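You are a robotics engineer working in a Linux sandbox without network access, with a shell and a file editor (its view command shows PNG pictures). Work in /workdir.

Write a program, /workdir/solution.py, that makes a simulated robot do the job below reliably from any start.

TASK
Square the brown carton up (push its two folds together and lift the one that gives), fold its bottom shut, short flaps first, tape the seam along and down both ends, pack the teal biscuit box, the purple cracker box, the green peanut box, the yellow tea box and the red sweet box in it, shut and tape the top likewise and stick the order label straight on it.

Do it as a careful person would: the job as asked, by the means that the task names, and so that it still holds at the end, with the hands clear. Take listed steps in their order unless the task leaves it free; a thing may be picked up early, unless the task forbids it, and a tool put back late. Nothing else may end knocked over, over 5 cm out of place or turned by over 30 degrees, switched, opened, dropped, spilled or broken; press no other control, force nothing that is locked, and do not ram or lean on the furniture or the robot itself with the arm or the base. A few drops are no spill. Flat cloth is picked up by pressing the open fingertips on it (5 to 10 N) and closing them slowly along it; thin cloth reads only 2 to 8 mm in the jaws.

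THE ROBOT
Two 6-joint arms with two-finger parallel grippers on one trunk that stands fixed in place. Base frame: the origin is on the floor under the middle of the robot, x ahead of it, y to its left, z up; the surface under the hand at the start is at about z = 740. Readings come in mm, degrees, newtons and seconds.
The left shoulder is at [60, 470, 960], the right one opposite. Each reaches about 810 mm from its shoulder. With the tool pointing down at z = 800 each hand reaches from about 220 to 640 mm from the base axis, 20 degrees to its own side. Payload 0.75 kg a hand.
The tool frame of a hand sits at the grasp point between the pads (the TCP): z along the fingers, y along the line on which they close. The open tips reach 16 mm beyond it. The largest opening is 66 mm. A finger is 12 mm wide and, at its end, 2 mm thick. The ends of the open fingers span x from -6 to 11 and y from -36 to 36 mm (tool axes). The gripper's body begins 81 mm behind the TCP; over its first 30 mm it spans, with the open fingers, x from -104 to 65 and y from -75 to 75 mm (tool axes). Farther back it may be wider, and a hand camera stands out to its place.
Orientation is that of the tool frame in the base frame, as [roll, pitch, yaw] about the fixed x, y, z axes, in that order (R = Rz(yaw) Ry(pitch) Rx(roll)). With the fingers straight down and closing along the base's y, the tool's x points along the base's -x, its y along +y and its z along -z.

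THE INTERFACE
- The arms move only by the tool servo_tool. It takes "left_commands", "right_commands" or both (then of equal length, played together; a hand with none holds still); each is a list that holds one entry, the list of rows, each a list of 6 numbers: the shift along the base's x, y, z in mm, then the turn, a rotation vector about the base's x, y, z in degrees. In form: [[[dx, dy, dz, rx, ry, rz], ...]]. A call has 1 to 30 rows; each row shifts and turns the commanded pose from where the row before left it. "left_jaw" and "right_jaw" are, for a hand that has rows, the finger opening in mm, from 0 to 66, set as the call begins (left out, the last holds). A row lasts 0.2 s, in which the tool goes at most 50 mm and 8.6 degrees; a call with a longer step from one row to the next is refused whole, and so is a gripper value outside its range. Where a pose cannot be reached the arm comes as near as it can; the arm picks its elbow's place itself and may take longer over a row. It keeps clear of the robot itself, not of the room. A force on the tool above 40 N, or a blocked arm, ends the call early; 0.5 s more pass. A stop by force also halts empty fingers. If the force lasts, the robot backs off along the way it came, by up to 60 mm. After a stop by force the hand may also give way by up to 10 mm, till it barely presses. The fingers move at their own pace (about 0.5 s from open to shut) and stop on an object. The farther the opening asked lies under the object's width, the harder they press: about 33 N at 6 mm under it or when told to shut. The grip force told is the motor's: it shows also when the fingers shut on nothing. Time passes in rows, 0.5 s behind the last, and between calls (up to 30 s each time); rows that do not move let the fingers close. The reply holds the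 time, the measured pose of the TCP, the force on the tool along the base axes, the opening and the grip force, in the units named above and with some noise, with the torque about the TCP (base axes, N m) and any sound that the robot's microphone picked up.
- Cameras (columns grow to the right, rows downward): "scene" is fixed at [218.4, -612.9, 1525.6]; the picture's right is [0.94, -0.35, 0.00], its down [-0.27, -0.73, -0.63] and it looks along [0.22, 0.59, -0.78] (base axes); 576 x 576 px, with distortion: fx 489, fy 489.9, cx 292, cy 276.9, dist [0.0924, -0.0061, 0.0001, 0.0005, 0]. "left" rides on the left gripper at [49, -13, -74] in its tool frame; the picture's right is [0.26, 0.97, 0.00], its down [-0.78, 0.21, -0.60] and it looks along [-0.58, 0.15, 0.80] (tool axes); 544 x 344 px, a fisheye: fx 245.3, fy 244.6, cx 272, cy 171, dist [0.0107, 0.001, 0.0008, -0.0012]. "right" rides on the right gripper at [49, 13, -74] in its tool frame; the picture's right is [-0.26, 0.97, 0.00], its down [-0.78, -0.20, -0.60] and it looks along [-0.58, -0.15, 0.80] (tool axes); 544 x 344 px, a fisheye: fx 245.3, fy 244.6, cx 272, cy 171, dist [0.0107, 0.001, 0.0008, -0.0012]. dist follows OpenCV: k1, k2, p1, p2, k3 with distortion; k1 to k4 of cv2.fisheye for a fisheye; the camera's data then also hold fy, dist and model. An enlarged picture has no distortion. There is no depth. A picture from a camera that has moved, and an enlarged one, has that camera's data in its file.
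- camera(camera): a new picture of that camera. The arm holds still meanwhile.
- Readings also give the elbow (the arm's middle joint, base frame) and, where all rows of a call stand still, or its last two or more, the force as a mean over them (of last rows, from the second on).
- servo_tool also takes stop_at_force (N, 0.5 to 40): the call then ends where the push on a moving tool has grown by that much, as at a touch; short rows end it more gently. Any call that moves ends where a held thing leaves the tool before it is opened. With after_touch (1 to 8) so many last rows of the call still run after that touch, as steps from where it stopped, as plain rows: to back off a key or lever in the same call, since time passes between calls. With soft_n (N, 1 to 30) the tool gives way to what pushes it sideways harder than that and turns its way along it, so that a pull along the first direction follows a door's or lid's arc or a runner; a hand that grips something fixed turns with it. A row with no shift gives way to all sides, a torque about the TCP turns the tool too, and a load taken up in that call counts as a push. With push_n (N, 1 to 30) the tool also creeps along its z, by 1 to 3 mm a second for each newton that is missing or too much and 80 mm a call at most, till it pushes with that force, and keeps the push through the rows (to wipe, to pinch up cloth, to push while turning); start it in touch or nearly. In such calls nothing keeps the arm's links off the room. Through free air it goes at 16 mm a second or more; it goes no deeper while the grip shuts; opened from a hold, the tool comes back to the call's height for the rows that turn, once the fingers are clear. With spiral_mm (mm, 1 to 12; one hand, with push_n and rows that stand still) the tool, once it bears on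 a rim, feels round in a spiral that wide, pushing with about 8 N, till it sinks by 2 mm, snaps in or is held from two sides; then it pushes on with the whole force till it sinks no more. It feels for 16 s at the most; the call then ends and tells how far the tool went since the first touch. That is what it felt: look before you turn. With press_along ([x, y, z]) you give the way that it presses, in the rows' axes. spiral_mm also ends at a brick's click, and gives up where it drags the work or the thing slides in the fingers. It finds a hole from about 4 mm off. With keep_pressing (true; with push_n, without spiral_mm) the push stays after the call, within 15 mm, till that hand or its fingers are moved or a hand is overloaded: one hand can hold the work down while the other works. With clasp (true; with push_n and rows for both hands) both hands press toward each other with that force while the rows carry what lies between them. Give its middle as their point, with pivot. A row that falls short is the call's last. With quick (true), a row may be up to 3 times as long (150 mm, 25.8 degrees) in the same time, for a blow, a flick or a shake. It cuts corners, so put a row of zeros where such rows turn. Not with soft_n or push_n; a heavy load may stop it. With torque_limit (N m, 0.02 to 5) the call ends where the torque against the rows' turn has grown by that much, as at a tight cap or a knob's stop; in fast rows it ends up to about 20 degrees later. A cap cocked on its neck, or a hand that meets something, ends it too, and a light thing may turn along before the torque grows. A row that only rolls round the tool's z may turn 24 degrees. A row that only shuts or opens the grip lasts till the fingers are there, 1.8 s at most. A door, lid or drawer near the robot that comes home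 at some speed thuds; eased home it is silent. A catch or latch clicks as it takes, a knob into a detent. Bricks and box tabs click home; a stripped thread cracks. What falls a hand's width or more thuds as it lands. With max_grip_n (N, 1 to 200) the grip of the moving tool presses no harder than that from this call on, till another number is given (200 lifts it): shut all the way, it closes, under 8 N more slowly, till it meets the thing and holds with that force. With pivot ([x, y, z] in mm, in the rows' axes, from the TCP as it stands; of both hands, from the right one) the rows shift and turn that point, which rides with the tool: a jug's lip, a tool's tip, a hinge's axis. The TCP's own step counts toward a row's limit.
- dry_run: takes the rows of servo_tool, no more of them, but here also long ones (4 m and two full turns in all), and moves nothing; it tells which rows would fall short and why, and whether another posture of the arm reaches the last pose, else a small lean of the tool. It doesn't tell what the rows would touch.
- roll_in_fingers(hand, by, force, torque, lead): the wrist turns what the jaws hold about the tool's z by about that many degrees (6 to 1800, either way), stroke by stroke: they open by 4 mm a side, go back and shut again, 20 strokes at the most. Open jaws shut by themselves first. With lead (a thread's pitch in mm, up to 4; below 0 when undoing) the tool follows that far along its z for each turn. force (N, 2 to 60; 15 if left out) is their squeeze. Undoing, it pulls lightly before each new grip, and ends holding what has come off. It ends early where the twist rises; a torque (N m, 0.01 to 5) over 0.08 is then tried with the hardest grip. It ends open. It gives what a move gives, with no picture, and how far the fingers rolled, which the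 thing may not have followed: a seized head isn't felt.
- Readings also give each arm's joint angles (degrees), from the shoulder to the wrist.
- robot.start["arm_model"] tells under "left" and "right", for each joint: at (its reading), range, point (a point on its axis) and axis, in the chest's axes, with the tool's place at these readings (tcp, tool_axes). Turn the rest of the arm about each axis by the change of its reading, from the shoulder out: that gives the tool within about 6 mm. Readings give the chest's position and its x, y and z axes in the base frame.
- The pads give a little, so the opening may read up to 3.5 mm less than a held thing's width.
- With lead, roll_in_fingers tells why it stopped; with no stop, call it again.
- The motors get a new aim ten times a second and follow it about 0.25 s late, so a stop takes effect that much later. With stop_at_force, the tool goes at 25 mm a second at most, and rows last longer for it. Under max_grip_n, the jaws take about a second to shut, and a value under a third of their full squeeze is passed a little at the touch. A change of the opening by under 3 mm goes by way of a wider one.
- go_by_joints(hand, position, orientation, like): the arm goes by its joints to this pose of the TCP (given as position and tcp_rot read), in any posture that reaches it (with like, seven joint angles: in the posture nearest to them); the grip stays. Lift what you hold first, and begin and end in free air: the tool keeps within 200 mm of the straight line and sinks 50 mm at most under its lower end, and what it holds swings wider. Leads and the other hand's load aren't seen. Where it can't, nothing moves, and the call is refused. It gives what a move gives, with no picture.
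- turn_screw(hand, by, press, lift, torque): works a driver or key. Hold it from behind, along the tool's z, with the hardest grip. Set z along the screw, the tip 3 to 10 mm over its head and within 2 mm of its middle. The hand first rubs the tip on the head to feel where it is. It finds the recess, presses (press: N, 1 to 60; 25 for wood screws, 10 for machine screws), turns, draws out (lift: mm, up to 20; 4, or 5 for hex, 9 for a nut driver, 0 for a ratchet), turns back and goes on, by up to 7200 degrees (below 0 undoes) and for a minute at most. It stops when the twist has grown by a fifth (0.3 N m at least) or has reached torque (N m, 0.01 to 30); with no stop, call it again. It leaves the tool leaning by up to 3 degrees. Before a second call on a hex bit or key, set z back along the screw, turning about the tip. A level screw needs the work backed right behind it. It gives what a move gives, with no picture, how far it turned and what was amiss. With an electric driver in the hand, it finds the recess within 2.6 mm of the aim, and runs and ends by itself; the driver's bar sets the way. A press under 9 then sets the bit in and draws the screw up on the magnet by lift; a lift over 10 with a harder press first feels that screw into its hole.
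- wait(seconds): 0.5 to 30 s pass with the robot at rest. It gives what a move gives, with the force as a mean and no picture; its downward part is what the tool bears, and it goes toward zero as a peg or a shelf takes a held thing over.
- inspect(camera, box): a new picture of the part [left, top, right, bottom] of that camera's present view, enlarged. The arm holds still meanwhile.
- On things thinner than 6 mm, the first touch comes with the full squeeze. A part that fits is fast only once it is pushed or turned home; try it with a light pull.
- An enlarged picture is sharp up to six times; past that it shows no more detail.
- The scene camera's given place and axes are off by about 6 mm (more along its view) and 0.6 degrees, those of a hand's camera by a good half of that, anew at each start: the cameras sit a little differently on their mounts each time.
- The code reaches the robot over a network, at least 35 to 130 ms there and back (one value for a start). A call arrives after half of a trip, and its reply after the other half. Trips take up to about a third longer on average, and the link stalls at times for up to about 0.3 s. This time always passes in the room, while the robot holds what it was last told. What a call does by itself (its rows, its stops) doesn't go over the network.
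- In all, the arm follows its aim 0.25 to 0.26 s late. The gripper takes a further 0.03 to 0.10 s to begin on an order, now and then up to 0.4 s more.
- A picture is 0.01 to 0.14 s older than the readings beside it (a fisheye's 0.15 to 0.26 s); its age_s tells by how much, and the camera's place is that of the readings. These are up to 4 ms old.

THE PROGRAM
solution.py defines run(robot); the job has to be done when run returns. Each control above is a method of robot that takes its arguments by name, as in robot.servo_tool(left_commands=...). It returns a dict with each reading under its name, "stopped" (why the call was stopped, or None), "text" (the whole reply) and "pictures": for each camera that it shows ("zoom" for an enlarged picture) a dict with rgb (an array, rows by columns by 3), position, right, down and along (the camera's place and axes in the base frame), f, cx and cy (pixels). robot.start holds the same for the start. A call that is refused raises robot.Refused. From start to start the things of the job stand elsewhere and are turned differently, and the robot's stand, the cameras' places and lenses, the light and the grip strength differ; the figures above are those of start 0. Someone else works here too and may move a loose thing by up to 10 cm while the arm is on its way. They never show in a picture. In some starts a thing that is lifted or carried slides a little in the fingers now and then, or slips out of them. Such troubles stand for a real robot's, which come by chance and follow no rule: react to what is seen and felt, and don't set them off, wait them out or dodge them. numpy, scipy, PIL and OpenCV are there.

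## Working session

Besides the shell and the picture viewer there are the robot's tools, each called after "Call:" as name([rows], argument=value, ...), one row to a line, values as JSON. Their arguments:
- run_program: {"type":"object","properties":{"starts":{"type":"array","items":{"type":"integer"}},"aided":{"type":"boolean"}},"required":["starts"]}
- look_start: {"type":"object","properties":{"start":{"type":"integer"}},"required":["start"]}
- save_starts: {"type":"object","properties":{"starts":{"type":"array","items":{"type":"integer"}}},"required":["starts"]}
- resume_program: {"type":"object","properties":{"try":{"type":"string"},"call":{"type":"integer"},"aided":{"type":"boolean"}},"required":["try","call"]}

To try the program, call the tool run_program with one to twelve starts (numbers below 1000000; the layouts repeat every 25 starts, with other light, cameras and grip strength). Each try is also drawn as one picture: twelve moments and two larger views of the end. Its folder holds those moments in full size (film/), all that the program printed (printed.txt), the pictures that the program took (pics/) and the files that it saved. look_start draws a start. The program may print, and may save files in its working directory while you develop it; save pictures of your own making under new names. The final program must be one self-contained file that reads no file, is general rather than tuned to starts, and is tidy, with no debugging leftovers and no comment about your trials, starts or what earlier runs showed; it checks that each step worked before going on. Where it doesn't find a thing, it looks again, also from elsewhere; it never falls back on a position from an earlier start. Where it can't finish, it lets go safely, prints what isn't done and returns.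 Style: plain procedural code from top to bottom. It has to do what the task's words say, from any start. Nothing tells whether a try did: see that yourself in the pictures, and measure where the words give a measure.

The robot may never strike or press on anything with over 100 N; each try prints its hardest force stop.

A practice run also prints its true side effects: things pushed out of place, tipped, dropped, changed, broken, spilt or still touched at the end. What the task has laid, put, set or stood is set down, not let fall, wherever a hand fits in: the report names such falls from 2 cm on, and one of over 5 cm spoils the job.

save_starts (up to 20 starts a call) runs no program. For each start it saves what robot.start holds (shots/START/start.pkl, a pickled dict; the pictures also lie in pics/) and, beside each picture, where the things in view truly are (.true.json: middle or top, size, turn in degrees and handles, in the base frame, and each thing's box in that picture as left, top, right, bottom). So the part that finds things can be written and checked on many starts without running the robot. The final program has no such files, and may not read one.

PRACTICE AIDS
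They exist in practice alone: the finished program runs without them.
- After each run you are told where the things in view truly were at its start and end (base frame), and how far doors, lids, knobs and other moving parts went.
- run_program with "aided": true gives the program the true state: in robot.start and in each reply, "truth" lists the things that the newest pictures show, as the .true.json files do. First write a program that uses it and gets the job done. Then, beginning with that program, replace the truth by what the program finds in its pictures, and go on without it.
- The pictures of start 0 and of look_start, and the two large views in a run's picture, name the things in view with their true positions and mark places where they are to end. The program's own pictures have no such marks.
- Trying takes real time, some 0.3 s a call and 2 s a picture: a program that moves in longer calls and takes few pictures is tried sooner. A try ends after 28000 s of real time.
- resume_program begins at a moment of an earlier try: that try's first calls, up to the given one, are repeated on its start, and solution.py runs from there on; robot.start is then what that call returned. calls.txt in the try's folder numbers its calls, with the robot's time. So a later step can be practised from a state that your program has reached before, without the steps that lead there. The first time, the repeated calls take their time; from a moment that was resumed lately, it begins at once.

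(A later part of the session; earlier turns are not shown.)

```bash
cd /workdir; cat src/20_calib.py src/30_things.py
```

```text
# ---------------------------------------------------------------- cameras and their calibration

SURVEY = np.array([[29, 32, 60, 0, 86, 91], [79, 9, 124, -77, 73, 161], [56, -9, 141, -53, 79, 38],
                   [67, -4, 126, -80, 66, -12], [27, 29, 72, 32, 82, -8], [10, 37, 66, 59, 88, -140],
                   [-19, -21, 148, 75, 54, -38]], float)
TEXTURED_PLANES = ((pose((0, 0, 770)), (250, 760, -700, 420)),
                   (pose((810, 0, 850), frame((-0.87, 0, 0.49), (0, 1, 0))), (-130, 160, -900, 400)))
OPEN_FINGERS = ([(0, 116), (55, 124), (196, 94), (198, 132), (144, 242), (114, 320), (130, 344), (0, 344)],
                [(349, 132), (332, 160), (351, 260), (356, 344), (544, 344), (534, 236), (505, 216), (470, 214)])


def true_camera(view, offset, mount, scene_error):
    if view.camera == "scene":
        return stepped(view.given, scene_error)
    arm = view.camera
    local = inverse(forward(arm, view.q)) @ view.given
    return forward(arm, view.q + offset[arm]) @ stepped(local, mount[arm])


def as_view(camera, picture):
    u, _, vt = np.linalg.svd(np.column_stack([picture[k] for k in ("right", "down", "along")]))
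    view = SimpleNamespace(camera=camera, rgb=np.ascontiguousarray(picture["rgb"]),
                           given=pose(picture["position"], u @ vt), model=picture.get("model"),
                           dist=picture.get("dist"), centre=vec(picture["cx"], picture["cy"]),
                           focal=vec(picture["f"], picture.get("fy", picture["f"])),
                           q=None if camera == "scene" else read_joints(camera))
    view.pose = true_camera(view, S.offset, S.mount, S.scene_error)
    view.free = np.ones(view.rgb.shape[:2], np.uint8)
    if view.model == "fisheye":
        free = cv2.circle(0 * view.free, (272, 171), 266, 1, -1)
        cv2.fillPoly(free, [np.array(finger) for finger in OPEN_FINGERS], 0)
        view.free = free if camera == "left" else free[:, ::-1].copy()
    return view


def look(camera):
    return as_view(camera, call("camera", camera=camera)["pictures"][camera])


def distortion(view, r):
    """The factor by which the lens stretches the radius r."""
    if not view.model:
        return 1 + 0 * r
    k = view.dist if view.model == "fisheye" else (view.dist[0], view.dist[1], view.dist[4], 0)
    r2 = r * r
    return 1 + r2 * (k[0] + r2 * (k[1] + r2 * (k[2] + r2 * k[3])))


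def project(view, points):
    """Picture coordinates; pixel (0, 0) has its middle at (0, 0)."""
    p = (np.asarray(points, float) - view.pose[:3, 3]) @ view.pose[:3, :3]
    across = np.hypot(p[..., 0], p[..., 1]) + 1e-9
    r = np.minimum(np.arctan2(across, p[..., 2]), 1.5)
    if view.model != "fisheye":
        r = np.tan(np.minimum(r, 1.1))
    return p[..., :2] * (r * distortion(view, r) / across)[..., None] * view.focal + view.centre - 0.5


def local_rays(view, pixels):
    p = (np.asarray(pixels, float) + 0.5 - view.centre) / view.focal
    seen = r = norm(p) + 1e-9
    for _ in range(6):
        r = seen / distortion(view, r)
    angle = r if view.model == "fisheye" else np.arctan(r)
    return np.concatenate([p * (np.sin(angle) / seen)[..., None], np.cos(angle)[..., None]], -1)


def rays(view, pixels):
    return local_rays(view, pixels) @ view.pose[:3, :3].T


def sample(image, pixels, smooth=cv2.INTER_LINEAR):
    """The image's values at these places; zero outside it."""
    flat = pixels.reshape(-1, 2).astype(np.float32)
    padded = np.vstack([flat, np.zeros((1024 - len(flat) % 1024, 2), np.float32)]).reshape(-1, 1024, 2)
    values = cv2.remap(image, padded, None, smooth).reshape(-1, *image.shape[2:])
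    return values[:len(flat)].reshape(*pixels.shape[:-1], *image.shape[2:])


def plane_features(view, plane, extent, step=1.2):
    """Keypoints of the picture as it would look from straight above the plane."""
    x, y = np.meshgrid(np.arange(extent[0], extent[1], step), np.arange(extent[3], extent[2], -step))
    points = apply(plane, np.dstack([x, y, 0 * x]))
    pixels = project(view, points)
    flat = sample(cv2.cvtColor(view.rgb, cv2.COLOR_RGB2GRAY), pixels, cv2.INTER_CUBIC)
    usable = sample(view.free, pixels, cv2.INTER_NEAREST) * (unit(view.pose[:3, 3] - points) @ plane[:3, 2] > 0.3)
    sift = cv2.SIFT_create(1200, contrastThreshold=0.02)
    keys, marks = sift.detectAndCompute(flat, cv2.erode(usable, np.ones((7, 7))))
    if marks is None:
        keys, marks = [], np.zeros((0, 128), np.float32)
    at = (np.array([k.pt for k in keys]).reshape(-1, 2) - 0.25) * step
    points = apply(plane, np.column_stack([extent[0] + at[:, 0], extent[3] - at[:, 1], 0 * at[:, 0]]))
    return SimpleNamespace(points=points, rays=local_rays(view, project(view, points)),
                           marks=np.sqrt(marks / marks.sum(1, keepdims=True)), turns=vec(*[k.angle for k in keys]))


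def matched_points(views, features, strict):
    """Points seen in three or more views: for each sighting its view, its point's number, its ray and its place."""
    first = np.cumsum([0] + [len(f.points) for f in features])
    links = [np.zeros((0, 2), int)]
    for (i, a), (j, b) in itertools.combinations(enumerate(features), 2):
        if min(len(a.points), len(b.points)) < 5:
            continue
        alike = a.marks @ b.marks.T
        alike[norm(a.points[:, None] - b.points) > (60 if strict else 130)] = 0
        alike[np.abs(wrap(a.turns[:, None] - b.turns)) > 25] = 0
        if strict:
            A, B = views[i].pose, views[j].pose
            planes = unit(np.cross(A[:3, 3] - B[:3, 3], a.rays @ A[:3, :3].T))
            alike[np.abs(planes @ B[:3, :3] @ b.rays.T) > 0.015] = 0
        partner, (second, best) = alike.argmax(1), np.partition(alike, -2, axis=1)[:, -2:].T
        good = (alike.argmax(0)[partner] == np.arange(len(partner))) & (1 - best < 0.5 * (1 - np.maximum(second, 0.8)))
        if good.sum() >= 4:
            links.append(np.column_stack([first[i] + np.flatnonzero(good), first[j] + partner[good]]))
    links = np.vstack(links)
    label = connected_components(coo_matrix((np.ones(len(links)), links.T), shape=(first[-1],) * 2), False)[1]
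    kept = np.flatnonzero(np.bincount(label)[label] >= 3)
    return (np.searchsorted(first, kept, "right") - 1, label[kept],
            np.vstack([f.rays for f in features])[kept], np.vstack([f.points for f in features])[kept])


def adjust(views, bundle, heights=None):
    """Fits joint offsets, camera mounts and points to the sightings. Returns the sightings' errors in pixels."""
    def cameras(x, among):
        return [true_camera(v, dict(zip(ARMS, (x[:6], x[6:12]))), dict(zip(ARMS, (x[12:18], x[18:24]))), x[24:])
                for v in among]

    spread = np.r_[[1, 1, 1, 3, 3, 3] * 2, [2.5, 2.5, 2.5, 0.3, 0.3, 0.3] * 2, [8, 8, 8, 0.6, 0.6, 0.6]] / 2
    x = np.concatenate([*S.offset.values(), *S.mount.values(), S.scene_error])
    view_of, point_of, points = bundle.view, bundle.point, bundle.points
    side = unit(np.cross(bundle.rays, (0, 1, 0)))
    sides = np.stack([side, np.cross(bundle.rays, side)], 1) * 245
    for n in range(18):
        poses = np.array(cameras(x, views))
        moves = np.array([[difference(a, b) * 100 for a, b in zip(poses, cameras(x + 0.01 * e, views))]
                          for e in np.eye(30)]).transpose(1, 2, 0)
        axes = np.einsum("nij,nkj->nki", poses[view_of, :3, :3], sides)
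        line = points[point_of] - poses[view_of, :3, 3]
        miss = np.einsum("nki,ni->nk", axes, unit(line))
        weight = (1 + (norm(miss) / max(0.7, 20 * 0.6 ** n)) ** 2) ** (-0.5 if n < 7 else -1)
        by_point = (axes - miss[..., None] * unit(line)[:, None]) * (weight / norm(line))[:, None, None]
        by_turn = np.radians(np.cross(axes, unit(line)[:, None])) * weight[:, None, None]
        by_x = np.concatenate([-by_point, by_turn], 2) @ moves[view_of]
        errors = miss * weight[:, None]
        own, mixed = np.tile(np.eye(3) * 1e-5, (len(points), 1, 1)), np.zeros((len(points), 3, 30))
        pull = np.zeros((len(points), 3))
        np.add.at(own, point_of, by_point.transpose(0, 2, 1) @ by_point)
        np.add.at(mixed, point_of, by_point.transpose(0, 2, 1) @ by_x)
        np.add.at(pull, point_of, np.einsum("nki,nk->ni", by_point, errors))
        if heights is not None:
            known = heights > 0
            own[known, 2, 2] += 0.5
            pull[known, 2] += 0.5 * (points[known, 2] - heights[known])
        own = np.linalg.inv(own)
        flat = by_x.reshape(-1, 30)
        normal = flat.T @ flat + np.diag(spread ** -2.0) - mixed.reshape(-1, 30).T @ (own @ mixed).reshape(-1, 30)
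        slope = flat.T @ errors.ravel() + x / spread ** 2 - np.einsum("nij,ni->j", own @ mixed, pull)
        step = -np.linalg.solve(normal, slope)
        x = x + step
        points -= np.einsum("nij,nj->ni", own, pull + mixed @ step)
    S.offset, S.mount, S.scene_error = dict(zip(ARMS, (x[:6], x[6:12]))), dict(zip(ARMS, (x[12:18], x[18:24]))), x[24:]
    for view, T in zip(views, cameras(x, views)):
        view.pose = T
    return norm(miss)


def calibrate(views):
    """Finds the joints' zero errors and the cameras' true places from what the views have in common."""
    features = [[plane_features(view, *plane) for view in views] for plane in TEXTURED_PLANES]
    for strict in (False, True):
        found = [matched_points(views, of_plane, strict) for of_plane in features]
        labels = np.concatenate([2 * f[1] + k for k, f in enumerate(found)])
        view_of, _, directions, places = (np.concatenate(part) for part in zip(*found))
        point_of = np.unique(labels, return_inverse=True)[1]
        if len(point_of) < 200:
            raise Trouble("the pictures have too little in common to calibrate the arms")
        points = np.array([np.median(places[point_of == k], 0) for k in range(point_of.max() + 1)])
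        bundle = SimpleNamespace(view=view_of, point=point_of, rays=directions, points=points)
        bundle.errors = adjust(views, bundle)
    return bundle


def survey(middle):
    """Pictures of the table, whose things lie round this y, from both hands in very different postures."""
    views, turn = [], vec(np.clip(-middle / 10, -5, 25), 0, 0, 0, 0, 0)
    for q in SURVEY:
        both(q + turn, q - turn, speed=45, turn=8, jaws=dict.fromkeys(ARMS, 66), hold=1)
        views += [look(arm) for arm in ARMS]
    both(*S.parking.values(), speed=45, turn=8)
    return views + [S.scene]


def close_up(point, size):
    """An enlarged picture from the fixed camera of a place that is this wide."""
    half = min(size / 2 * S.scene.focal[0] / norm(point - S.scene.pose[:3, 3]), 287)
    u, v = np.clip(project(S.scene, point), half, 576 - half)
    box = [int(u - half), int(v - half), int(u + half), int(v + half)]
    return as_view("scene", call("inspect", camera="scene", box=box)["pictures"]["zoom"])


def views_of(point, size):
    """New pictures from those cameras that have the place in sight."""
    views = []
    for arm in ARMS:
        x, y, z = apply(inverse(where(arm)), point) - (49, 0, -74)
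        if norm((x, y, z)) < 620 and unit((x, y, z)) @ (-0.58, -0.15 * MIRROR[arm], 0.8) > 0.55:
            views.append(look(arm))
    return views + [close_up(point, size)]


def viewing_options(arm, point, normal):
    """Poses in which the hand's camera has a free view of a point on a surface that faces this way."""
    options, camera, things = [], vec(49, 13 * MIRROR[arm], -74), [b for blocks in S.room.values() for b in blocks]
    for towards, tilt, roll, distance in itertools.product(range(-180, 180, 30), (10, 30, 50), (0, 180), (210, 290)):
        R = aim(towards, tilt, roll)
        sight = R @ unit((-0.42, -0.11 * MIRROR[arm], 0.9))
        if -sight @ normal > 0.45 and not hidden(point - sight * distance, point[None], things, 25)[0]:
            options.append(option([tip(point - sight * distance, R, camera)], 25 * (1 + sight @ normal) + distance / 40))
    return options


def peer(point, normal, arms=ARMS):
    """Pictures of the point from nearby: one, from the empty hand that gets the best view of it, or none."""
    ranked = [(best.score, arm, best.first) for arm in arms
              if not S.load[arm].blocks and (best := choose(arm, viewing_options(arm, point, normal), 66, least=14))]
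    if not ranked:
        return []
    _, arm, q = max(ranked)
    travel(arm, q, 66)
    call("wait", seconds=0.5)
    return [look(arm)]


# ---------------------------------------------------------------- the things
# A standing carton's frame lies on the table under its middle: u (x) along it to the left, v (y) towards the robot.

HALF_LONG, HALF_WIDE, HEIGHT, CARD, FLAP = 113.5, 78.5, 115, 3.5, 76
LEGS = 74  # how much higher it stands while it is bottom up, on its open top flaps
RIGHT_END, LEFT_END, NEAR, FAR = range(4)
SIDES = ((180, 111.75, 109, 144), (0, 111.75, 109, 144), (90, 76.75, 113, 214), (-90, 76.75, 113, 214))  # way out, reach, hinge height, width
BOXES = {"teal": vec(115, 50, 36), "green": vec(90, 45, 34), "yellow": vec(80, 52, 42),
         "purple": vec(110, 48, 40), "red": vec(70, 40, 26)}  # in the best order for packing
LABEL, LABEL_HEIGHT = vec(114, 76), 815
ROLL, ROLLER, ROLLER_RADIUS, GUN_HEIGHT = vec(35.5, 8.5, 0), vec(141.5, -50.5, 0), 12, 769
GUN = [block(pose(ROLL - UP * 2, rz(a)), (106, 42, 54)) for a in (0, 45, 90, 135)] + [
    between((-154, -28, -15), (-33, -7, 15)), between((129, -62, -29), (153, -24, 29)), between((60, -55, -29), (135, -20, 25))]


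def on_table(x, y, turn, height=0):
    return pose((x, y, TABLE + height), rz(turn))


def turn_of(T):
    return heading(T[:3, 0])


def standing(W, legs, flaps=(0, 0, 0, 0)):
    return SimpleNamespace(pose=W, legs=legs, flaps=list(flaps))


def flap_frame(carton, side, angle):
    """On the middle of a flap's hinge: x out of its outer face, z towards its free edge."""
    way_out, reach, height, _ = SIDES[side]
    return carton.pose @ pose(UP * (carton.legs + height), rz(way_out)) @ pose((reach, 0, 0), ry(-angle))


def carton_blocks(carton):
    blocks = [block(carton.pose @ pose(UP * (carton.legs + CARD)), (2 * HALF_LONG, 2 * HALF_WIDE, 2 * CARD))]
    for side, angle in enumerate(carton.flaps):
        height, width = carton.legs + SIDES[side][2], SIDES[side][3]
        blocks.append(block(flap_frame(carton, side, 0) @ pose(-UP * height / 2), (CARD, width + 13, height)))
        blocks.append(block(flap_frame(carton, side, angle) @ pose(UP * FLAP / 2), (CARD, width, FLAP)))
    return blocks


def note_carton(carton):
    S.carton, S.room["carton"] = carton, carton_blocks(carton)
    return carton


def note_box(name, T):
    S.boxes[name], S.room[name] = T, [block(T, S.sizes[name])]
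    return T


def note_gun(G):
    S.gun, S.room["gun"] = G, placed(G, GUN)
    return G


def note_neighbours(G):
    """The things of another job stand to the right of the gun: a low tray in front, taller parts behind it."""
    y = G[1, 3]
    S.room["neighbours"] = [between((200, -1200, 700), (900, y - 90, 792)), between((480, -1200, 700), (900, y - 108, 862))]


def note_label(L):
    """The label's frame has x along it, away from the end that overhangs the feeder."""
    S.label, S.room["feeder"] = L, placed(L, [between((-36, -58, -75), (88, 58, 0)), between((-57, -38, -2), (0, 38, 0))])
    return L


def tube_walls(tube):
    """The four walls of the lying carton, flaps included: each with x along the tube and z outwards."""
    rise = vec(0, -cos(tube.angle), sin(tube.angle)) * 150
    corners = [vec(0, 110, CARD), vec(0, -110, CARD), vec(0, -110, CARD) + rise, vec(0, 110, CARD) + rise]
    return [(tube.pose @ pose((a + b) / 2, frame(np.cross((1, 0, 0), b - a), b - a)), norm(b - a))
            for a, b in zip(corners, corners[1:] + corners[:1])]


def note_tube(tube):
    S.tube = tube
    S.room["carton"] = [block(T @ pose(UP * CARD / 2), (HEIGHT + 2 * LEGS, width, CARD)) for T, width in tube_walls(tube)]
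    return tube
```

```bash
cd /workdir; cat src/40_square.py src/60_flaps.py
```

```text
# ---------------------------------------------------------------- squaring the carton up
# A lying carton's frame is on the table under its lowest wall, with x towards its top end and y towards the left fold.
# Its angle is that of the short walls: 2 when flat, 90 when square. Flat, it gives only if the fingertips' edges
# bear on the folds right between the two layers of card; pressed higher or lower, it lifts as a whole.

TIP_CORNERS = np.array([(x, y, 16) for x in (-3, 8) for y in (-2, 2)], float)
FINGER_SIDE = vec(-5.4, 0, 9.8)
OPENING = ((2, 12), (7, 17), (14, 20), (24, 18), (32, 11), (40, 7), (50, 5), (60, 4), (70, 4), (82, 3))  # angle, squeeze
LANDING_GAP, OVERFOLDING = 7, (88, 100, 112, 124, 135)


def shoved(angle, give):
    """How far the carton has gone to the right by this angle. At first the right hand shoves it up to the left one."""
    return give * np.interp(angle, (40, 82), (0, 1)) - LANDING_GAP


def opening_angles(tube):
    return [tube.angle] + [angle for angle, _ in OPENING if angle > tube.angle + 3]


@functools.cache
def leaning_away(angle, towards, least, roll):
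    """The left hand's steepest orientation in which its body clears the wall at this angle."""
    for tilt in range(least, 50, 3):
        R = aim(towards, tilt, roll)
        body = apply(tip(vec(0, 0, 0), R), surface(hand_blocks("left")))
        if (body[body[:, 2] < 160 * sin(angle)] @ vec(0, sin(angle), cos(angle))).min(initial=0) > -4:
            break
    return R


def left_fold_way(tube, give, along, towards, tilt, roll):
    """The closed fingertips stand against the left fold and lean away from the wall as it rises."""
    def at(angle, gap=0.0):
        R = leaning_away(min(round(angle, -1) + 10, 85), towards, tilt, roll)
        corners, height = TIP_CORNERS @ R.T, np.interp(angle, (40, 50, 82), (0, 4, 10) if give else (0, 0, 0))
        fold = 110 + CARD * sin(angle) - height * cos(angle) - shoved(angle, give)
        return tube.pose @ pose(vec(along, fold + gap, height) - (0, corners[:, 1].min(), corners[:, 2].min()), R)

    landing = at(tube.angle)
    return [shifted(landing, UP * 70), landing, *map(at, opening_angles(tube)), shifted(at(82, 30), UP * 70)]


def right_fold_way(tube, give, along, towards, first_tilt, last_tilt):
    """The side of the closed fingers takes the right fold up, leans over it, and presses it on past square and back."""
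    def at(angle, gap=0.0):
        tilt = np.interp(angle, (24, 45, 62, 82, 112, 135), (first_tilt, 2, -16, -25, -27, last_tilt))
        R = ry(-np.interp(angle, (100, 135), (0, 20))) @ aim(np.interp(angle, (24, 100), (towards, 85)), tilt)
        height = 2 * CARD + 150 * sin(angle) - np.interp(tube.angle, (4, 10), (0, 5))
        return tube.pose @ tip(vec(along, -110 - 150 * cos(angle) - shoved(angle, give) - gap, height), R, FINGER_SIDE)

    landing = at(tube.angle, 2 * LANDING_GAP + 1)
    past = map(at, opening_angles(tube) + [*OVERFOLDING, 120, 100, 85])
    return [shifted(landing, UP * 70), landing, *past, shifted(at(85, 40), UP * 50)]


def right_fold_options(tube):
    options = []
    for give, along, towards, first, last in itertools.product((0, 50, 100, 150), (-10, -36, 25), (85, 72), (23, 17), (-27, -12)):
        cost = give / 12 + abs(along + 15) / 10 + (85 - towards) / 8 + (23 - first) / 4 + (last + 27) / 3
        options.append(option(right_fold_way(tube, give, along, towards, first, last), cost, give=give, along=along))
    return options


def left_fold_options(tube, give, middle):
    options = []
    for along, towards, roll in itertools.product((42, 20, -2, -24, -44), (-100, -86, -72, -60), (0, 180)):
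        cost = abs(along - middle - 15) / 10 + ((towards + 86) / 11) ** 2 + roll / 120
        options.append(option(left_fold_way(tube, give, along, towards, 22 if roll else 25, roll), cost))
    return options


def squaring_score(tube):
    right = choose("right", right_fold_options(tube), 0, ["carton", "table", "left"], least=2)
    left = right and choose("left", left_fold_options(tube, right.give, right.along), 0, ["carton", "table", "right"], least=2)
    return min(left.score, right.score) if left else -math.inf


def dragging_options(tube, place):
    """The right hand's spread fingertips press on the flat carton and take it along."""
    options = []
    for across, towards, tilt in itertools.product((-80, -130), (0, 30, 60), (15, 30)):
        press = tip(vec(0, across, 12), aim(towards, tilt))
        way = [shifted(tube.pose @ press, UP * 50), tube.pose @ press, place @ press, shifted(place @ press, UP * 50)]
        options.append(option(way, tilt / 10 - across / 25))
    return options


def squaring_place(tube):
    """The flat carton where it lies or, if the hands hardly get at its folds there, at a better place nearby, if any."""
    best, best_score, places = tube, squaring_score(tube), []
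    turns = [turn for turn in range(-24, 25, 8) if abs(turn) < 10 or abs(turn_of(tube.pose) + turn) < 10]
    for x, y, turn in itertools.product((20, 0, -35, -70), (0, -15, 15, -30, 30, -45, 55), turns) if best_score < 6 else ():
        step = vec(x, y, 0, 0, 0, turn)
        swept = [placed(stepped(tube.pose, step * t), [between((-132, -260, 0), (132, 110, 12))])[0] for t in (0.5, 1)]
        moved = SimpleNamespace(pose=stepped(tube.pose, step), angle=tube.angle)
        if free_round("carton", swept) > 9 and apply(moved.pose, (0, -75, 0))[0] > 335:
            places.append((3 + norm(step[:3]) / 20 + abs(turn) / 8, moved))
    for cost, moved in sorted(places, key=lambda entry: entry[0]):
        if best_score < 12 - cost and (score := min(squaring_score(moved), 14) - cost) > best_score:
            best, best_score = moved, score
    return best if best_score > -math.inf else None


def clear_left_fold():
    """Carries the box that lies nearest to the left fold elsewhere."""
    name = min(S.boxes, key=lambda name: norm(S.boxes[name][:3, 3] - apply(S.tube.pose, (0, 130, 0))))
    S.room["kept free"] = placed(S.tube.pose, [between((-132, -260, -8), (132, 160, 0))])
    try:
        carry_nearer(name, ARMS)
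    finally:
        del S.room["kept free"]
    park(*ARMS)


def drag_tube(tube):
    above, start, end, away = approach("right", dragging_options(S.tube, tube.pose), 60, "the flat carton", ["carton"]).way
    run_way("right", [shifted(start, UP * 10), pressing(start, -UP * 7)], speed=12, hold=1)
    pull = unit(end[:3, 3] - start[:3, 3] + 1e-6) * 3
    run_way("right", [pressing(end, pull - UP * 7), end, away], speed=9, turn=3)
    note_tube(tube)
    park("right")


def touch_down(targets):
    """Lowers the fingertips till something holds them up. Tells for each hand how far above its target that is."""
    above = dict.fromkeys(targets, 2.5)
    for k in range(5):
        before = above
        both(*(pressing(shifted(targets[arm], UP * (before[arm] - 2.5)), -UP * 3) if arm in targets else None for arm in ARMS), speed=6, hold=1)
        above = {arm: where(arm)[2, 3] - targets[arm][2, 3] for arm in targets}
        if k and all(before[arm] - above[arm] < 1 for arm in targets):
            break
    return above


def most_force(arm, direction):
    """The force that the soft arm can bring up without its command running too far ahead."""
    rest, pushing = (servo_pose(arm, S.q[arm], direction * newtons, 0, 0) for newtons in (0, 10))
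    return 10 * 47 / norm((pushing - rest)[:3, 3])


def finger_distance():
    return norm(apply(where("left"), FINGERTIP) - apply(where("right"), FINGER_SIDE))


def square_up():
    """Squeezes the two folds and lifts the right one. The card springs back, so it is folded past square and held."""
    tube = S.tube
    best = approach("right", right_fold_options(tube), 0, "the right fold", ["carton", "table"], least=-3)
    left = approach("left", left_fold_options(tube, best.give, best.along), 0, "the left fold", ["carton", "table"], least=-3).way
    right, across, angles, flat = best.way, tube.pose[:3, 1], opening_angles(tube), tube.angle < 5
    both(shifted(left[1], UP * 18), shifted(right[1], UP * 18), speed=20)
    settle(*ARMS)
    on_table = shifted(right[1], UP * (TABLE - apply(right[1], TIP_CORNERS)[:, 2].min()))
    above = touch_down({"left": left[1], **({"right": on_table} if flat else {})})
    mark(f"landed {above}")
    if max(above.values()) > 6:
        raise Trouble("a fingertip did not come down beside the fold")
    left = [shifted(T, UP * above["left"]) for T in left]
    right = [shifted(T, UP * (above["right"] + S.fold_height) * flat) for T in right] if flat else right
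    both(pressing(left[1], -UP * 5), [shifted(right[1], UP), shifted(right[1], across * 3)], speed=5)
    settle("right", within=0.7)
    run_way("right", pressing(right[2], across * 5), speed=5, hold=2)
    mark("shoved")
    left, right = ([shifted(T, (where(arm) - way[2])[:3, 3] * (1, 1, 0)) for T in way] for arm, way in zip(ARMS, (left, right)))
    line = unit((apply(left[2], FINGERTIP) - apply(right[2], FINGER_SIDE)) * (1, 1, 0))
    squeezes = np.minimum(np.interp(angles, *zip(*OPENING)), most_force("right", line))
    for k, (angle, f) in enumerate(zip(angles, squeezes)):
        down = 3 + 0.4 * f if angle < 45 or not best.give else 0
        both(pressing(left[2 + k], -line * min(0.7 * f + 1, most_force("left", line)) - UP * down),
             pressing(right[2 + k], line * f - UP * (2 if angle < 5 else max(0, angle - 24) * f / 40)), speed=7, turn=4, hold=k == 0)
        mark(f"opening {angle} {f:.0f} {finger_distance():.1f}")
        if k == 0:
            closed = finger_distance()
        if flat and angle <= 24 and finger_distance() < 355:
            S.fold_height -= 1.4
            raise Trouble("a fingertip slid over the fold")
        if flat and angle == 24 and finger_distance() > closed - 4:
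            S.fold_height += 1
            both(pressing(left[2], -line * 4 - UP * 5), pressing(right[2], line * 5), speed=12)
            raise Trouble("the carton lifted without opening")
    square, *past, back1, back2, back3, away = right[2 + len(angles):]
    run_way("right", pressing(square, across * 3 - UP * 14), speed=8, hold=1)
    mark("pressed")
    run_way("left", left[-1], speed=20)
    S.room["carton"] = placed(tube.pose, [between((-132, -114 - best.give, 0), (132, 120 - best.give, 157))])
    park("left")
    for T in past:
        run_way("right", pressing(T, across - UP * 10), speed=10, turn=3)
        mark("past")
    call("wait", seconds=8)
    run_way("right", [back1, back2, back3, away], speed=12)
    mark("squared")
    note_tube(SimpleNamespace(pose=tube.pose @ pose((0, LANDING_GAP - best.give, 0)), angle=88))
    park("right")


# ---------------------------------------------------------------- standing it bottom up

HALF_TUBE = HEIGHT / 2 + LEGS
TUBE = 2 * vec(HALF_TUBE, HALF_LONG, HALF_WIDE)


def flap_grasp(oblique, pitch):
    """The fingers above and below the upper bottom flap, relative to the tube's middle."""
    return about((-108, 0, 76.75), ry(pitch)) @ pose((-108, -15, 76.75), frame((cos(oblique), sin(oblique), 0), (0, 0, -1)))


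def standing_options(tube, place):
    """Lifted, the tube comes into line with the fingers. It may land leaning, to rock upright between the loosened fingers."""
    def held_at(angle, share, above, pull):
        K = stepped(tube.pose, difference(tube.pose, place @ pose(R=rz(-90))) * share) @ pose((-HALF_WIDE * share, 0, above))
        K = K @ pose(R=ry(angle)) @ pose((-HALF_TUBE * share, 0, HALF_WIDE))
        return shifted(K, (-pull * sin(180 * share), 0, HALF_TUBE * (1 - share) * sin(angle)))

    options = []
    for oblique, pitch, pull, lean in itertools.product((0, 20, 35), (15, 25), (0, 40), (0, 9, 18)):
        grasp, inline = tube.pose @ pose(UP * HALF_WIDE) @ flap_grasp(oblique, pitch), flap_grasp(oblique, -3)
        swing = [held_at((90 - lean) * t, t, above, pull) @ flap_grasp(oblique, np.interp(t, (0, 0.45), (pitch, -3)))
                 for t, above in ((0, 22), (0.22, 24), (0.45, 24), (0.67, 24), (0.84, 24), (1, 18), (1, 0))]
        upright = pose((held_at(90, 1, 0, 0) @ inline)[:3, 3], swing[-1][:3, :3])
        room = free_round("carton", [block(T @ inverse(inline), TUBE) for T in swing[2:]])
        if room > 3:
            cost = abs(oblique - 20) / 8 + (pitch - 15) / 3 + pull / 20 + lean / 4 + max(0, 20 - room)
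            options.append(option([grasp @ pose((0, 0, -60)), grasp, *swing, upright, upright @ pose((0, 0, -62))], cost, to_tool=inverse(inline)))
    return options


def stand_up(place):
    best = approach("right", standing_options(find_tube(), place), 50, "the bottom flap", ["carton"])
    before, grasp, *swing, down, upright, away = best.way
    settle("right", within=3)
    run_way("right", grasp, speed=18)
    run_way("right", grasp, 0, hold=3)
    mark("pinched")
    S.load["right"] = load_of([block(best.to_tool, TUBE)], 1.5, best.to_tool[:3, 3])
    run_way("right", swing, speed=13, turn=5)
    settle("right", within=3)
    mark("swung")
    run_way("right", down, speed=6, hold=1)
    mark("down")
    S.load["right"] = EMPTY
    run_way("right", [down, down, upright], 26, speed=7)
    run_way("right", upright, 54, hold=1)
    mark("upright")
    run_way("right", away, speed=15)
    note_carton(standing(place, LEGS))


# ---------------------------------------------------------------- folding the flaps
# A finger presses a flap's edge straight down while it follows the edge's arc, so the light carton does not slide.

def edge_of(carton, side, angle, along, reach=FLAP):
    return apply(flap_frame(carton, side, angle), (CARD / 2, along, reach))


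def short_flap_way(carton, side, tilt, across):
    """One of the open fingers leans over the flap's edge and pushes it shut; then the two go down astride its hinge."""
    sign, way = (1 if side == LEFT_END else -1), []
    for angle in (0, 6, 12, 22, 35, 50, 65, 80, 95):
        R = carton.pose[:3, :3] @ ry(-sign * np.interp(angle, (50, 95), (30, 0))) @ aim(-90, tilt)
        back = 18 if angle <= 50 else 0
        face = vec(2.5, -sign * (35 + 0.42 * back), 16 - back)
        way.append(tip(edge_of(carton, side, angle, sign * across, FLAP if back else 57), R, face))
    for u, below in ((90, 12), (92, 35), (101, 35)):
        way.append(carton.pose @ tip(vec(sign * u, across, carton.legs + SIDES[side][2] - below), aim(-90, tilt)))
    return [shifted(way[0], UP * 45), shifted(way[0], UP * 10), *way]


def short_flap_options(carton, side):
    return [option(short_flap_way(carton, side, tilt, across), abs(tilt - 24) / 4) for tilt, across in ((18, -20), (24, -30), (30, -40))]


def fold_short_flap(side):
    """The card springs back, so the flap is squeezed far past shut and held there for a while."""
    *way, astride, low, squeeze = approach("right", short_flap_options(find_carton(), side), 66, "a short flap", ["carton"]).way
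    run_way("right", way[1], speed=15)
    settle("right")
    run_way("right", [pressing(T, -UP * force) for T, force in zip(way[2:], (3, 7, 7, 7, 7, 6, 5, 4, 4))]
            + [pressing(astride, -UP * 5)], speed=8, turn=4)
    mark("astride")
    run_way("right", pressing(low, -UP * 5), 50, speed=8)
    mark("low")
    run_way("right", squeeze, 22, speed=4, hold=3, max_grip_n=15)
    mark("squeezed")
    call("wait", seconds=10)
    run_way("right", [low, astride], 50, speed=8, max_grip_n=200)
    run_way("right", [shifted(astride, UP * 50), shifted(astride, UP * 130)], 66, speed=20)
    S.carton.flaps[side] = 90
    note_carton(S.carton)
    mark("left")


def long_flap_way(carton, side, steepest, skew):
    """The undersides of the spread fingers lie across the flap's edge."""
    way = []
    for angle in (0, 5, 10, 20, 30, 40, 50, 60, 70, *((80, 86) if side == NEAR else (76,))):
        tilt = min(steepest, 134 - angle) if side == NEAR else 60
        edge = edge_of(carton, side, angle, 10 if side == NEAR else -10) - carton.pose[:3, 1] * CARD / 2 * (1 if side == NEAR else -1)
        way.append(tip(edge, carton.pose[:3, :3] @ aim(-90, tilt) @ rotation(unit((1, 0, 0.27)) * skew), vec(13.4, 0, -4)))
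    return [shifted(way[0], UP * 40), shifted(way[0], UP * 10), *way]


def long_flap_options(carton, side):
    return [option(long_flap_way(carton, side, tilt, skew), (84 - tilt) / 4 + abs(skew) / 5)
            for tilt in ((84, 73, 62) if side == NEAR else (84,)) for skew in (0, -12, 12, -22, 22)]


def fold_long_flap(side):
    way = approach("right", long_flap_options(find_carton(), side), 36, "a long flap", ["carton"]).way
    run_way("right", way[1], speed=15)
    settle("right")
    run_way("right", [pressing(way[2], -UP * 3)] + [pressing(T, -UP * 8.5) for T in way[3:]], speed=8, turn=4)
    mark("long")
    if side == NEAR:
        call("wait", seconds=4)
        run_way("right", shifted(way[-2], UP * 110 + S.carton.pose[:3, 1] * 20))
    S.carton.flaps[side] = 50 if side == NEAR else 88
    note_carton(S.carton)


def on_top(carton, u, v, above, towards, tilt):
    return carton.pose @ tip(vec(u, v, carton.legs + HEIGHT + above), aim(towards, tilt))


def holding_options(carton):
    """The left hand's spread fingertips on both long flaps, at the left end."""
    return [option([on_top(carton, 84, 0, above, 180, tilt) for above in (70, 32, 4, 0)], abs(tilt - 48) / 3) for tilt in (40, 48, 56)]


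def hold_flaps():
    way = approach("left", holding_options(find_carton()), 62, "the long flaps", ["carton"]).way
    run_way("left", way[1])
    settle("left")
    run_way("left", [way[2], pressing(way[3], -UP * 18)], speed=10)
    run_way("right", [goal("right"), shifted(goal("right"), UP * 40 - S.carton.pose[:3, 0] * 20)], speed=15)
    S.carton.flaps = [90] * 4
    note_carton(S.carton)
    mark("held")
```

```bash
cd /workdir; cat src/70_tape.py src/75_flip.py src/90_run.py
```

```text
# ---------------------------------------------------------------- taping

HANDLE = vec(-37.3, -17.7, -16.4)
GUN_HELD = pose((-50, -17.7, -6), ry(-50) @ aim(0, 0, 180))  # lifted, it swings till its handle rests on the hand


def gun_load(held):
    """The gun as a load, given the tool's pose in the gun's frame."""
    to_tool = inverse(held)
    return load_of(placed(to_tool, GUN), 5.5, apply(to_tool, (20, 0, 0)), apply(to_tool, ROLLER), seat=-1)


SEATED_GUN = gun_load(GUN_HELD)


def gun_options(G, heights=(110, 45, 0)):
    """The fingers astride the front of the handle; a little askew where the wrist needs that."""
    options = []
    for pitch, lean, turn in itertools.product((33, 22), (0, -6, 6, -11, 11), (0, -5, 5)):
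        grasp = tip(HANDLE, rz(turn) @ rx(lean) @ ry(-pitch) @ aim(0, 0, 180), vec(0, 0, 16))
        options.append(option([shifted(G @ grasp, UP * up) for up in heights], (33 - pitch) / 5 + abs(lean) / 2 + abs(turn) / 2, grasp=grasp))
    return options


def put_gun_back():
    above = approach("right", gun_options(S.gun_home, (115, 75)), 22, "the gun's place", least=-3)
    T = S.gun_home @ above.grasp
    run_way("right", above.way[1])
    settle("right", within=4)
    run_way("right", shifted(T, UP * 45), speed=15)
    S.load["right"] = EMPTY
    run_way("right", [pressing(shifted(T, UP * 25), UP * 3), pressing(shifted(T, UP * 2), UP)], speed=6, hold=2)
    run_way("right", goal("right"), 50, hold=2)
    run_way("right", shifted(T, UP * 60), speed=15)
    note_gun(S.gun_home)


def gun_at(carton, held, u, above, lean):
    """The tool pose that has the roller's axis over the seam, this far above the top, with the gun leaning along it."""
    R = carton.pose[:3, :3] @ ry(-lean) @ np.column_stack([(0, 0, -1), (-1, 0, 0), (0, 1, 0)])
    return tip(apply(carton.pose, (u, 0, carton.legs + HEIGHT + above)), R, ROLLER) @ held


def fetch_gun():
    grasp = approach("right", gun_options(S.gun), 50, "the tape gun", ["gun"]).grasp
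    T = find_gun() @ grasp
    run_way("right", shifted(T, UP * 40))
    settle("right")
    run_way("right", T, speed=12)
    run_way("right", T, 0, hold=6, max_grip_n=18)
    mark("gun gripped")
    run_way("right", [pressing(shifted(T, UP * 30), UP * 4), pressing(shifted(T, UP * 125), UP * 5.5)], speed=12)
    run_way("right", pressing(goal("right"), UP * 5.5), 0, hold=2, max_grip_n=200)
    S.load["right"], S.force["right"] = SEATED_GUN, np.zeros(3)
    del S.room["gun"]
    mark("gun lifted")


def taping_way(carton, held):
    """Up the right end, along the seam and down the left end, hopping over the edges: the stages of the gun's way."""
    wall = HALF_LONG + ROLLER_RADIUS
    stages = dict(start=[(-wall - 30, -25, 8), (-wall - 14, -47, 8)], first_end=[(-wall, -47, 8), (-wall, -7, 8)],
                  hop_up=[(-wall - 4, -3, 8), (-wall - 3, 21, 3), (-103, 21, 0)], first_half=[(-103, 12, 0), (-50, 12, 0)],
                  second_half=[(0, 12, 0), (98, 12, 0)],
                  hop_down=[(98, 22, 0), *((108, 22, lean) for lean in (-10, -22, -34, -46, -58)), (wall + 7, 16, -58), (wall + 7, -7, -58)],
                  last_end=[(wall, -7, -58), (wall, -42, -58)], cut=[(wall, -42, lean) for lean in (-49, -40, -32)],
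                  away=[(wall + 40, -40, -32), (wall + 30, 50, -25), (40, 70, 0)])
    return SimpleNamespace(**{name: [gun_at(carton, held, *place) for place in places] for name, places in stages.items()})


def taping_options(carton, held=GUN_HELD):
    return [option([T for stage in vars(taping_way(carton, held)).values() for T in stage])]


def steadying_options(carton):
    """The left hand's closed fingertips on the far edge of the top, clear of the gun."""
    return [option([on_top(carton, 60, -62, above, towards, tilt) for above in (45, 6, 0)], abs(towards - 130) / 3 + (tilt - 58) / 2)
            for towards in (120, 130, 140) for tilt in (58, 66)]


def tape_seam():
    held, carton = find_gun_in_hand(), find_carton()
    way, u = taping_way(carton, held), carton.pose[:3, 0]

    def roll(stage, force, speed):
        run_way("right", [pressing(T, force) for T in stage], speed=speed, turn=5, hold=1)

    approach("right", taping_options(carton, held), opening("right"), "the seam", ["carton", "left"], least=-5)
    mark("gun ready")
    way = taping_way(carton, find_gun_in_hand())
    run_way("right", way.start, speed=20)
    settle("right")
    run_way("right", way.first_end[0], speed=4)
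    roll(way.first_end[:1], u * 9, 4)
    mark("touch")
    roll(way.first_end[1:], u * 9, 5)
    mark("first end")
    run_way("right", way.hop_up, speed=6)
    way = taping_way(carton, find_gun_in_hand())
    run_way("right", way.hop_up[-1], speed=6)
    settle("right")
    roll(way.first_half[:1], -UP * 8, 4)
    roll(way.first_half[1:], -UP * 8, 8)
    mark("first half")
    run_way("left", [goal("left"), shifted(goal("left"), UP * 30)], speed=15)
    steady = approach("left", steadying_options(carton), 0, "the carton's top", ["carton", "right"]).way
    run_way("left", [steady[1], pressing(steady[2], -UP * 18)], speed=10)
    mark("steady")
    roll(way.second_half, -UP * 8, 8)
    mark("second half")
    run_way("right", way.hop_down, speed=6)
    way = taping_way(carton, find_gun_in_hand())
    run_way("right", way.hop_down[-1], speed=6)
    settle("right")
    roll(way.last_end[:1], -u * 10, 4)
    mark("touch")
    roll(way.last_end[1:], -u * 10, 5)
    mark("last end")
    roll(way.cut, -u * 8, 5)
    mark("cut")
    run_way("right", way.away[0], speed=8)
    run_way("right", way.away[1:], speed=20)
    mark("away")
    run_way("left", steady[::-1], speed=20)


# ---------------------------------------------------------------- turning the carton over

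CLASP_HEIGHT, CLASP_LIFT, CLASP_FORCE = 112, 165, 8


def turning_over(start, end, sense):
    """The poses of the carton's frame, raised to the height at which it is clasped: up, round and down."""
    stages = [(0, CLASP_HEIGHT), *((t, CLASP_LIFT) for t in np.linspace(0, 1, 13)), (1, CLASP_LIFT - 15),
              (1, LEGS + HEIGHT - CLASP_HEIGHT)]
    poses = [stepped(start, difference(start, end) * t) @ pose(UP * height, rx(sense * 180 * t)) for t, height in stages]
    for C in poses[1:-2]:
        C[0, 3] += max(0, 350 - apply(C, (HALF_LONG, 0, 0))[0])
    return poses


def clasp_way(poses, side, turns):
    """A hand's way on the carton's left (1) or right (-1) end, from clear of the wall to clear of it again."""
    way = [C @ tip(vec(side * HALF_LONG, 0, 0), R) for C, R in zip(poses, turns)]
    return [shifted(way[0], poses[0][:3, 0] * 18 * side + UP * 8), *way, shifted(way[-1], poses[-1][:3, 0] * 15 * side + UP * 10)]


def driver_options(start, end):
    """The left hand turns the carton with its spread fingertips, on which it rocks to keep off the table."""
    options = []
    for sense, roll, first, last in itertools.product((1, -1), (0, 180), (15, 30, 42), (20, 32, 45)):
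        pitches = [first] + [0] * 13 + [-0.7 * last, -last]
        way = clasp_way(turning_over(start, end, sense), 1, [aim(180, 90 - pitch, roll) for pitch in pitches])
        options.append(option(way, (first + last) / 20))
    return options


def pivot_options(poses):
    """The carton turns on the right hand's closed fingertips."""
    options = []
    for oblique, tilt, roll in itertools.product((-45, -35, -20), (50, 60, 70), (-60, 0, 60, 120, 180)):
        R = aim(oblique, tilt, roll)
        if apply(tip(vec(0, 0, 0), R), surface(hand_blocks("right")))[:, 0].max() < -18:
            way = clasp_way(poses, -1, itertools.repeat(R))
            options.append(option(way, 25 * (1 - cos(oblique) * sin(tilt))))
    return options


def clasp(left_way, right_way, poses):
    """Both hands press on the carton's ends while they go their ways."""
    left, right = ([pressing(T, sign * CLASP_FORCE * C[:3, 0]) for T, C in zip(way[1:], poses)]
                   for way, sign in ((left_way, -1), (right_way, 1)))
    settle(*ARMS)
    both([left_way[1], left[0]], [right_way[1], right[0]], speed=6, hold=2)
    mark("clasped")
    both(left[1:], right[1:], speed=11, turn=5, hold=2)
    mark("moved")
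    both(left_way[-2:], right_way[-2:], speed=8)


def turn_over(place):
    start = find_carton().pose
    driver = approach("left", driver_options(start, place), 60, "the carton's left end", ["carton"], least=0)
    poses = turning_over(start, place, 0)
    clasp(driver.way, approach("right", pivot_options(poses), 0, "the carton's right end", ["carton"], least=0).way, poses)
    note_carton(standing(place, 0))


def sliding_options(carton, place):
    """The left hand's spread fingertips and the right hand's closed ones shove the carton along the table."""
    poses = [stepped(carton.pose, difference(carton.pose, place) * t) @ pose(UP * (70 + carton.legs / 2)) for t in np.linspace(0, 1, 6)]
    return poses, [option(clasp_way(poses, 1, itertools.repeat(aim(180, tilt))), abs(tilt - 50) / 5) for tilt in (35, 42, 50, 60)]


def slide_carton(place):
    poses, options = sliding_options(S.carton, place)
    driver = approach("left", options, 60, "the carton's left end", ["carton"], least=0)
    pivot = approach("right", pivot_options(poses), 0, "the carton's right end", ["carton"], least=0)
    clasp(driver.way, pivot.way, poses)
    note_carton(standing(place, S.carton.legs, S.carton.flaps))


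# ---------------------------------------------------------------- the job

def erect():
    S.fold_height = 1.2
    for _ in range(12):
        if find_tube().angle > 72:
            break
        try:
            better = squaring_place(S.tube) if S.tube.angle < 15 else S.tube
            if better is S.tube:
                square_up()
            elif better:
                drag_tube(better)
            else:
                clear_left_fold()
        except Trouble as trouble:
            print("trying again:", trouble)
            withdraw(*ARMS)
    stand_up(standing_place(S.tube))
    park("right")


def close_and_tape():
    make_room_for(closing_tasks, CLOSING_TURNS)
    for side in (RIGHT_END, LEFT_END) * 3:
        if find_carton().flaps[side] < 80:
            fold_short_flap(side)
    make_room_for(taping_tasks, CLOSING_TURNS)
    fold_long_flap(NEAR)
    fold_long_flap(FAR)
    hold_flaps()
    fetch_gun()
    tape_seam()
    put_gun_back()
    park(*ARMS)
    check_tape()


def pack():
    turn_over(packing_place(find_carton(), can_turn_over))
    park(*ARMS)
    find_carton()
    for _ in BOXES:
        pack_box()
    park(*ARMS)


def label():
    make_room_for(labelling_tasks, SQUARE_TURNS + (110, 120))
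    stick_label(fetch_label())
    park(*ARMS)


def run(robot):
    take_over(robot)
    choose_parking(vec(*robot.start["pictures"]["scene"]["position"]), -70)
    both(*S.parking.values())
    S.scene = look("scene")
    find_everything()
    erect()
    close_and_tape()
    pack()
    close_and_tape()
    label()
```

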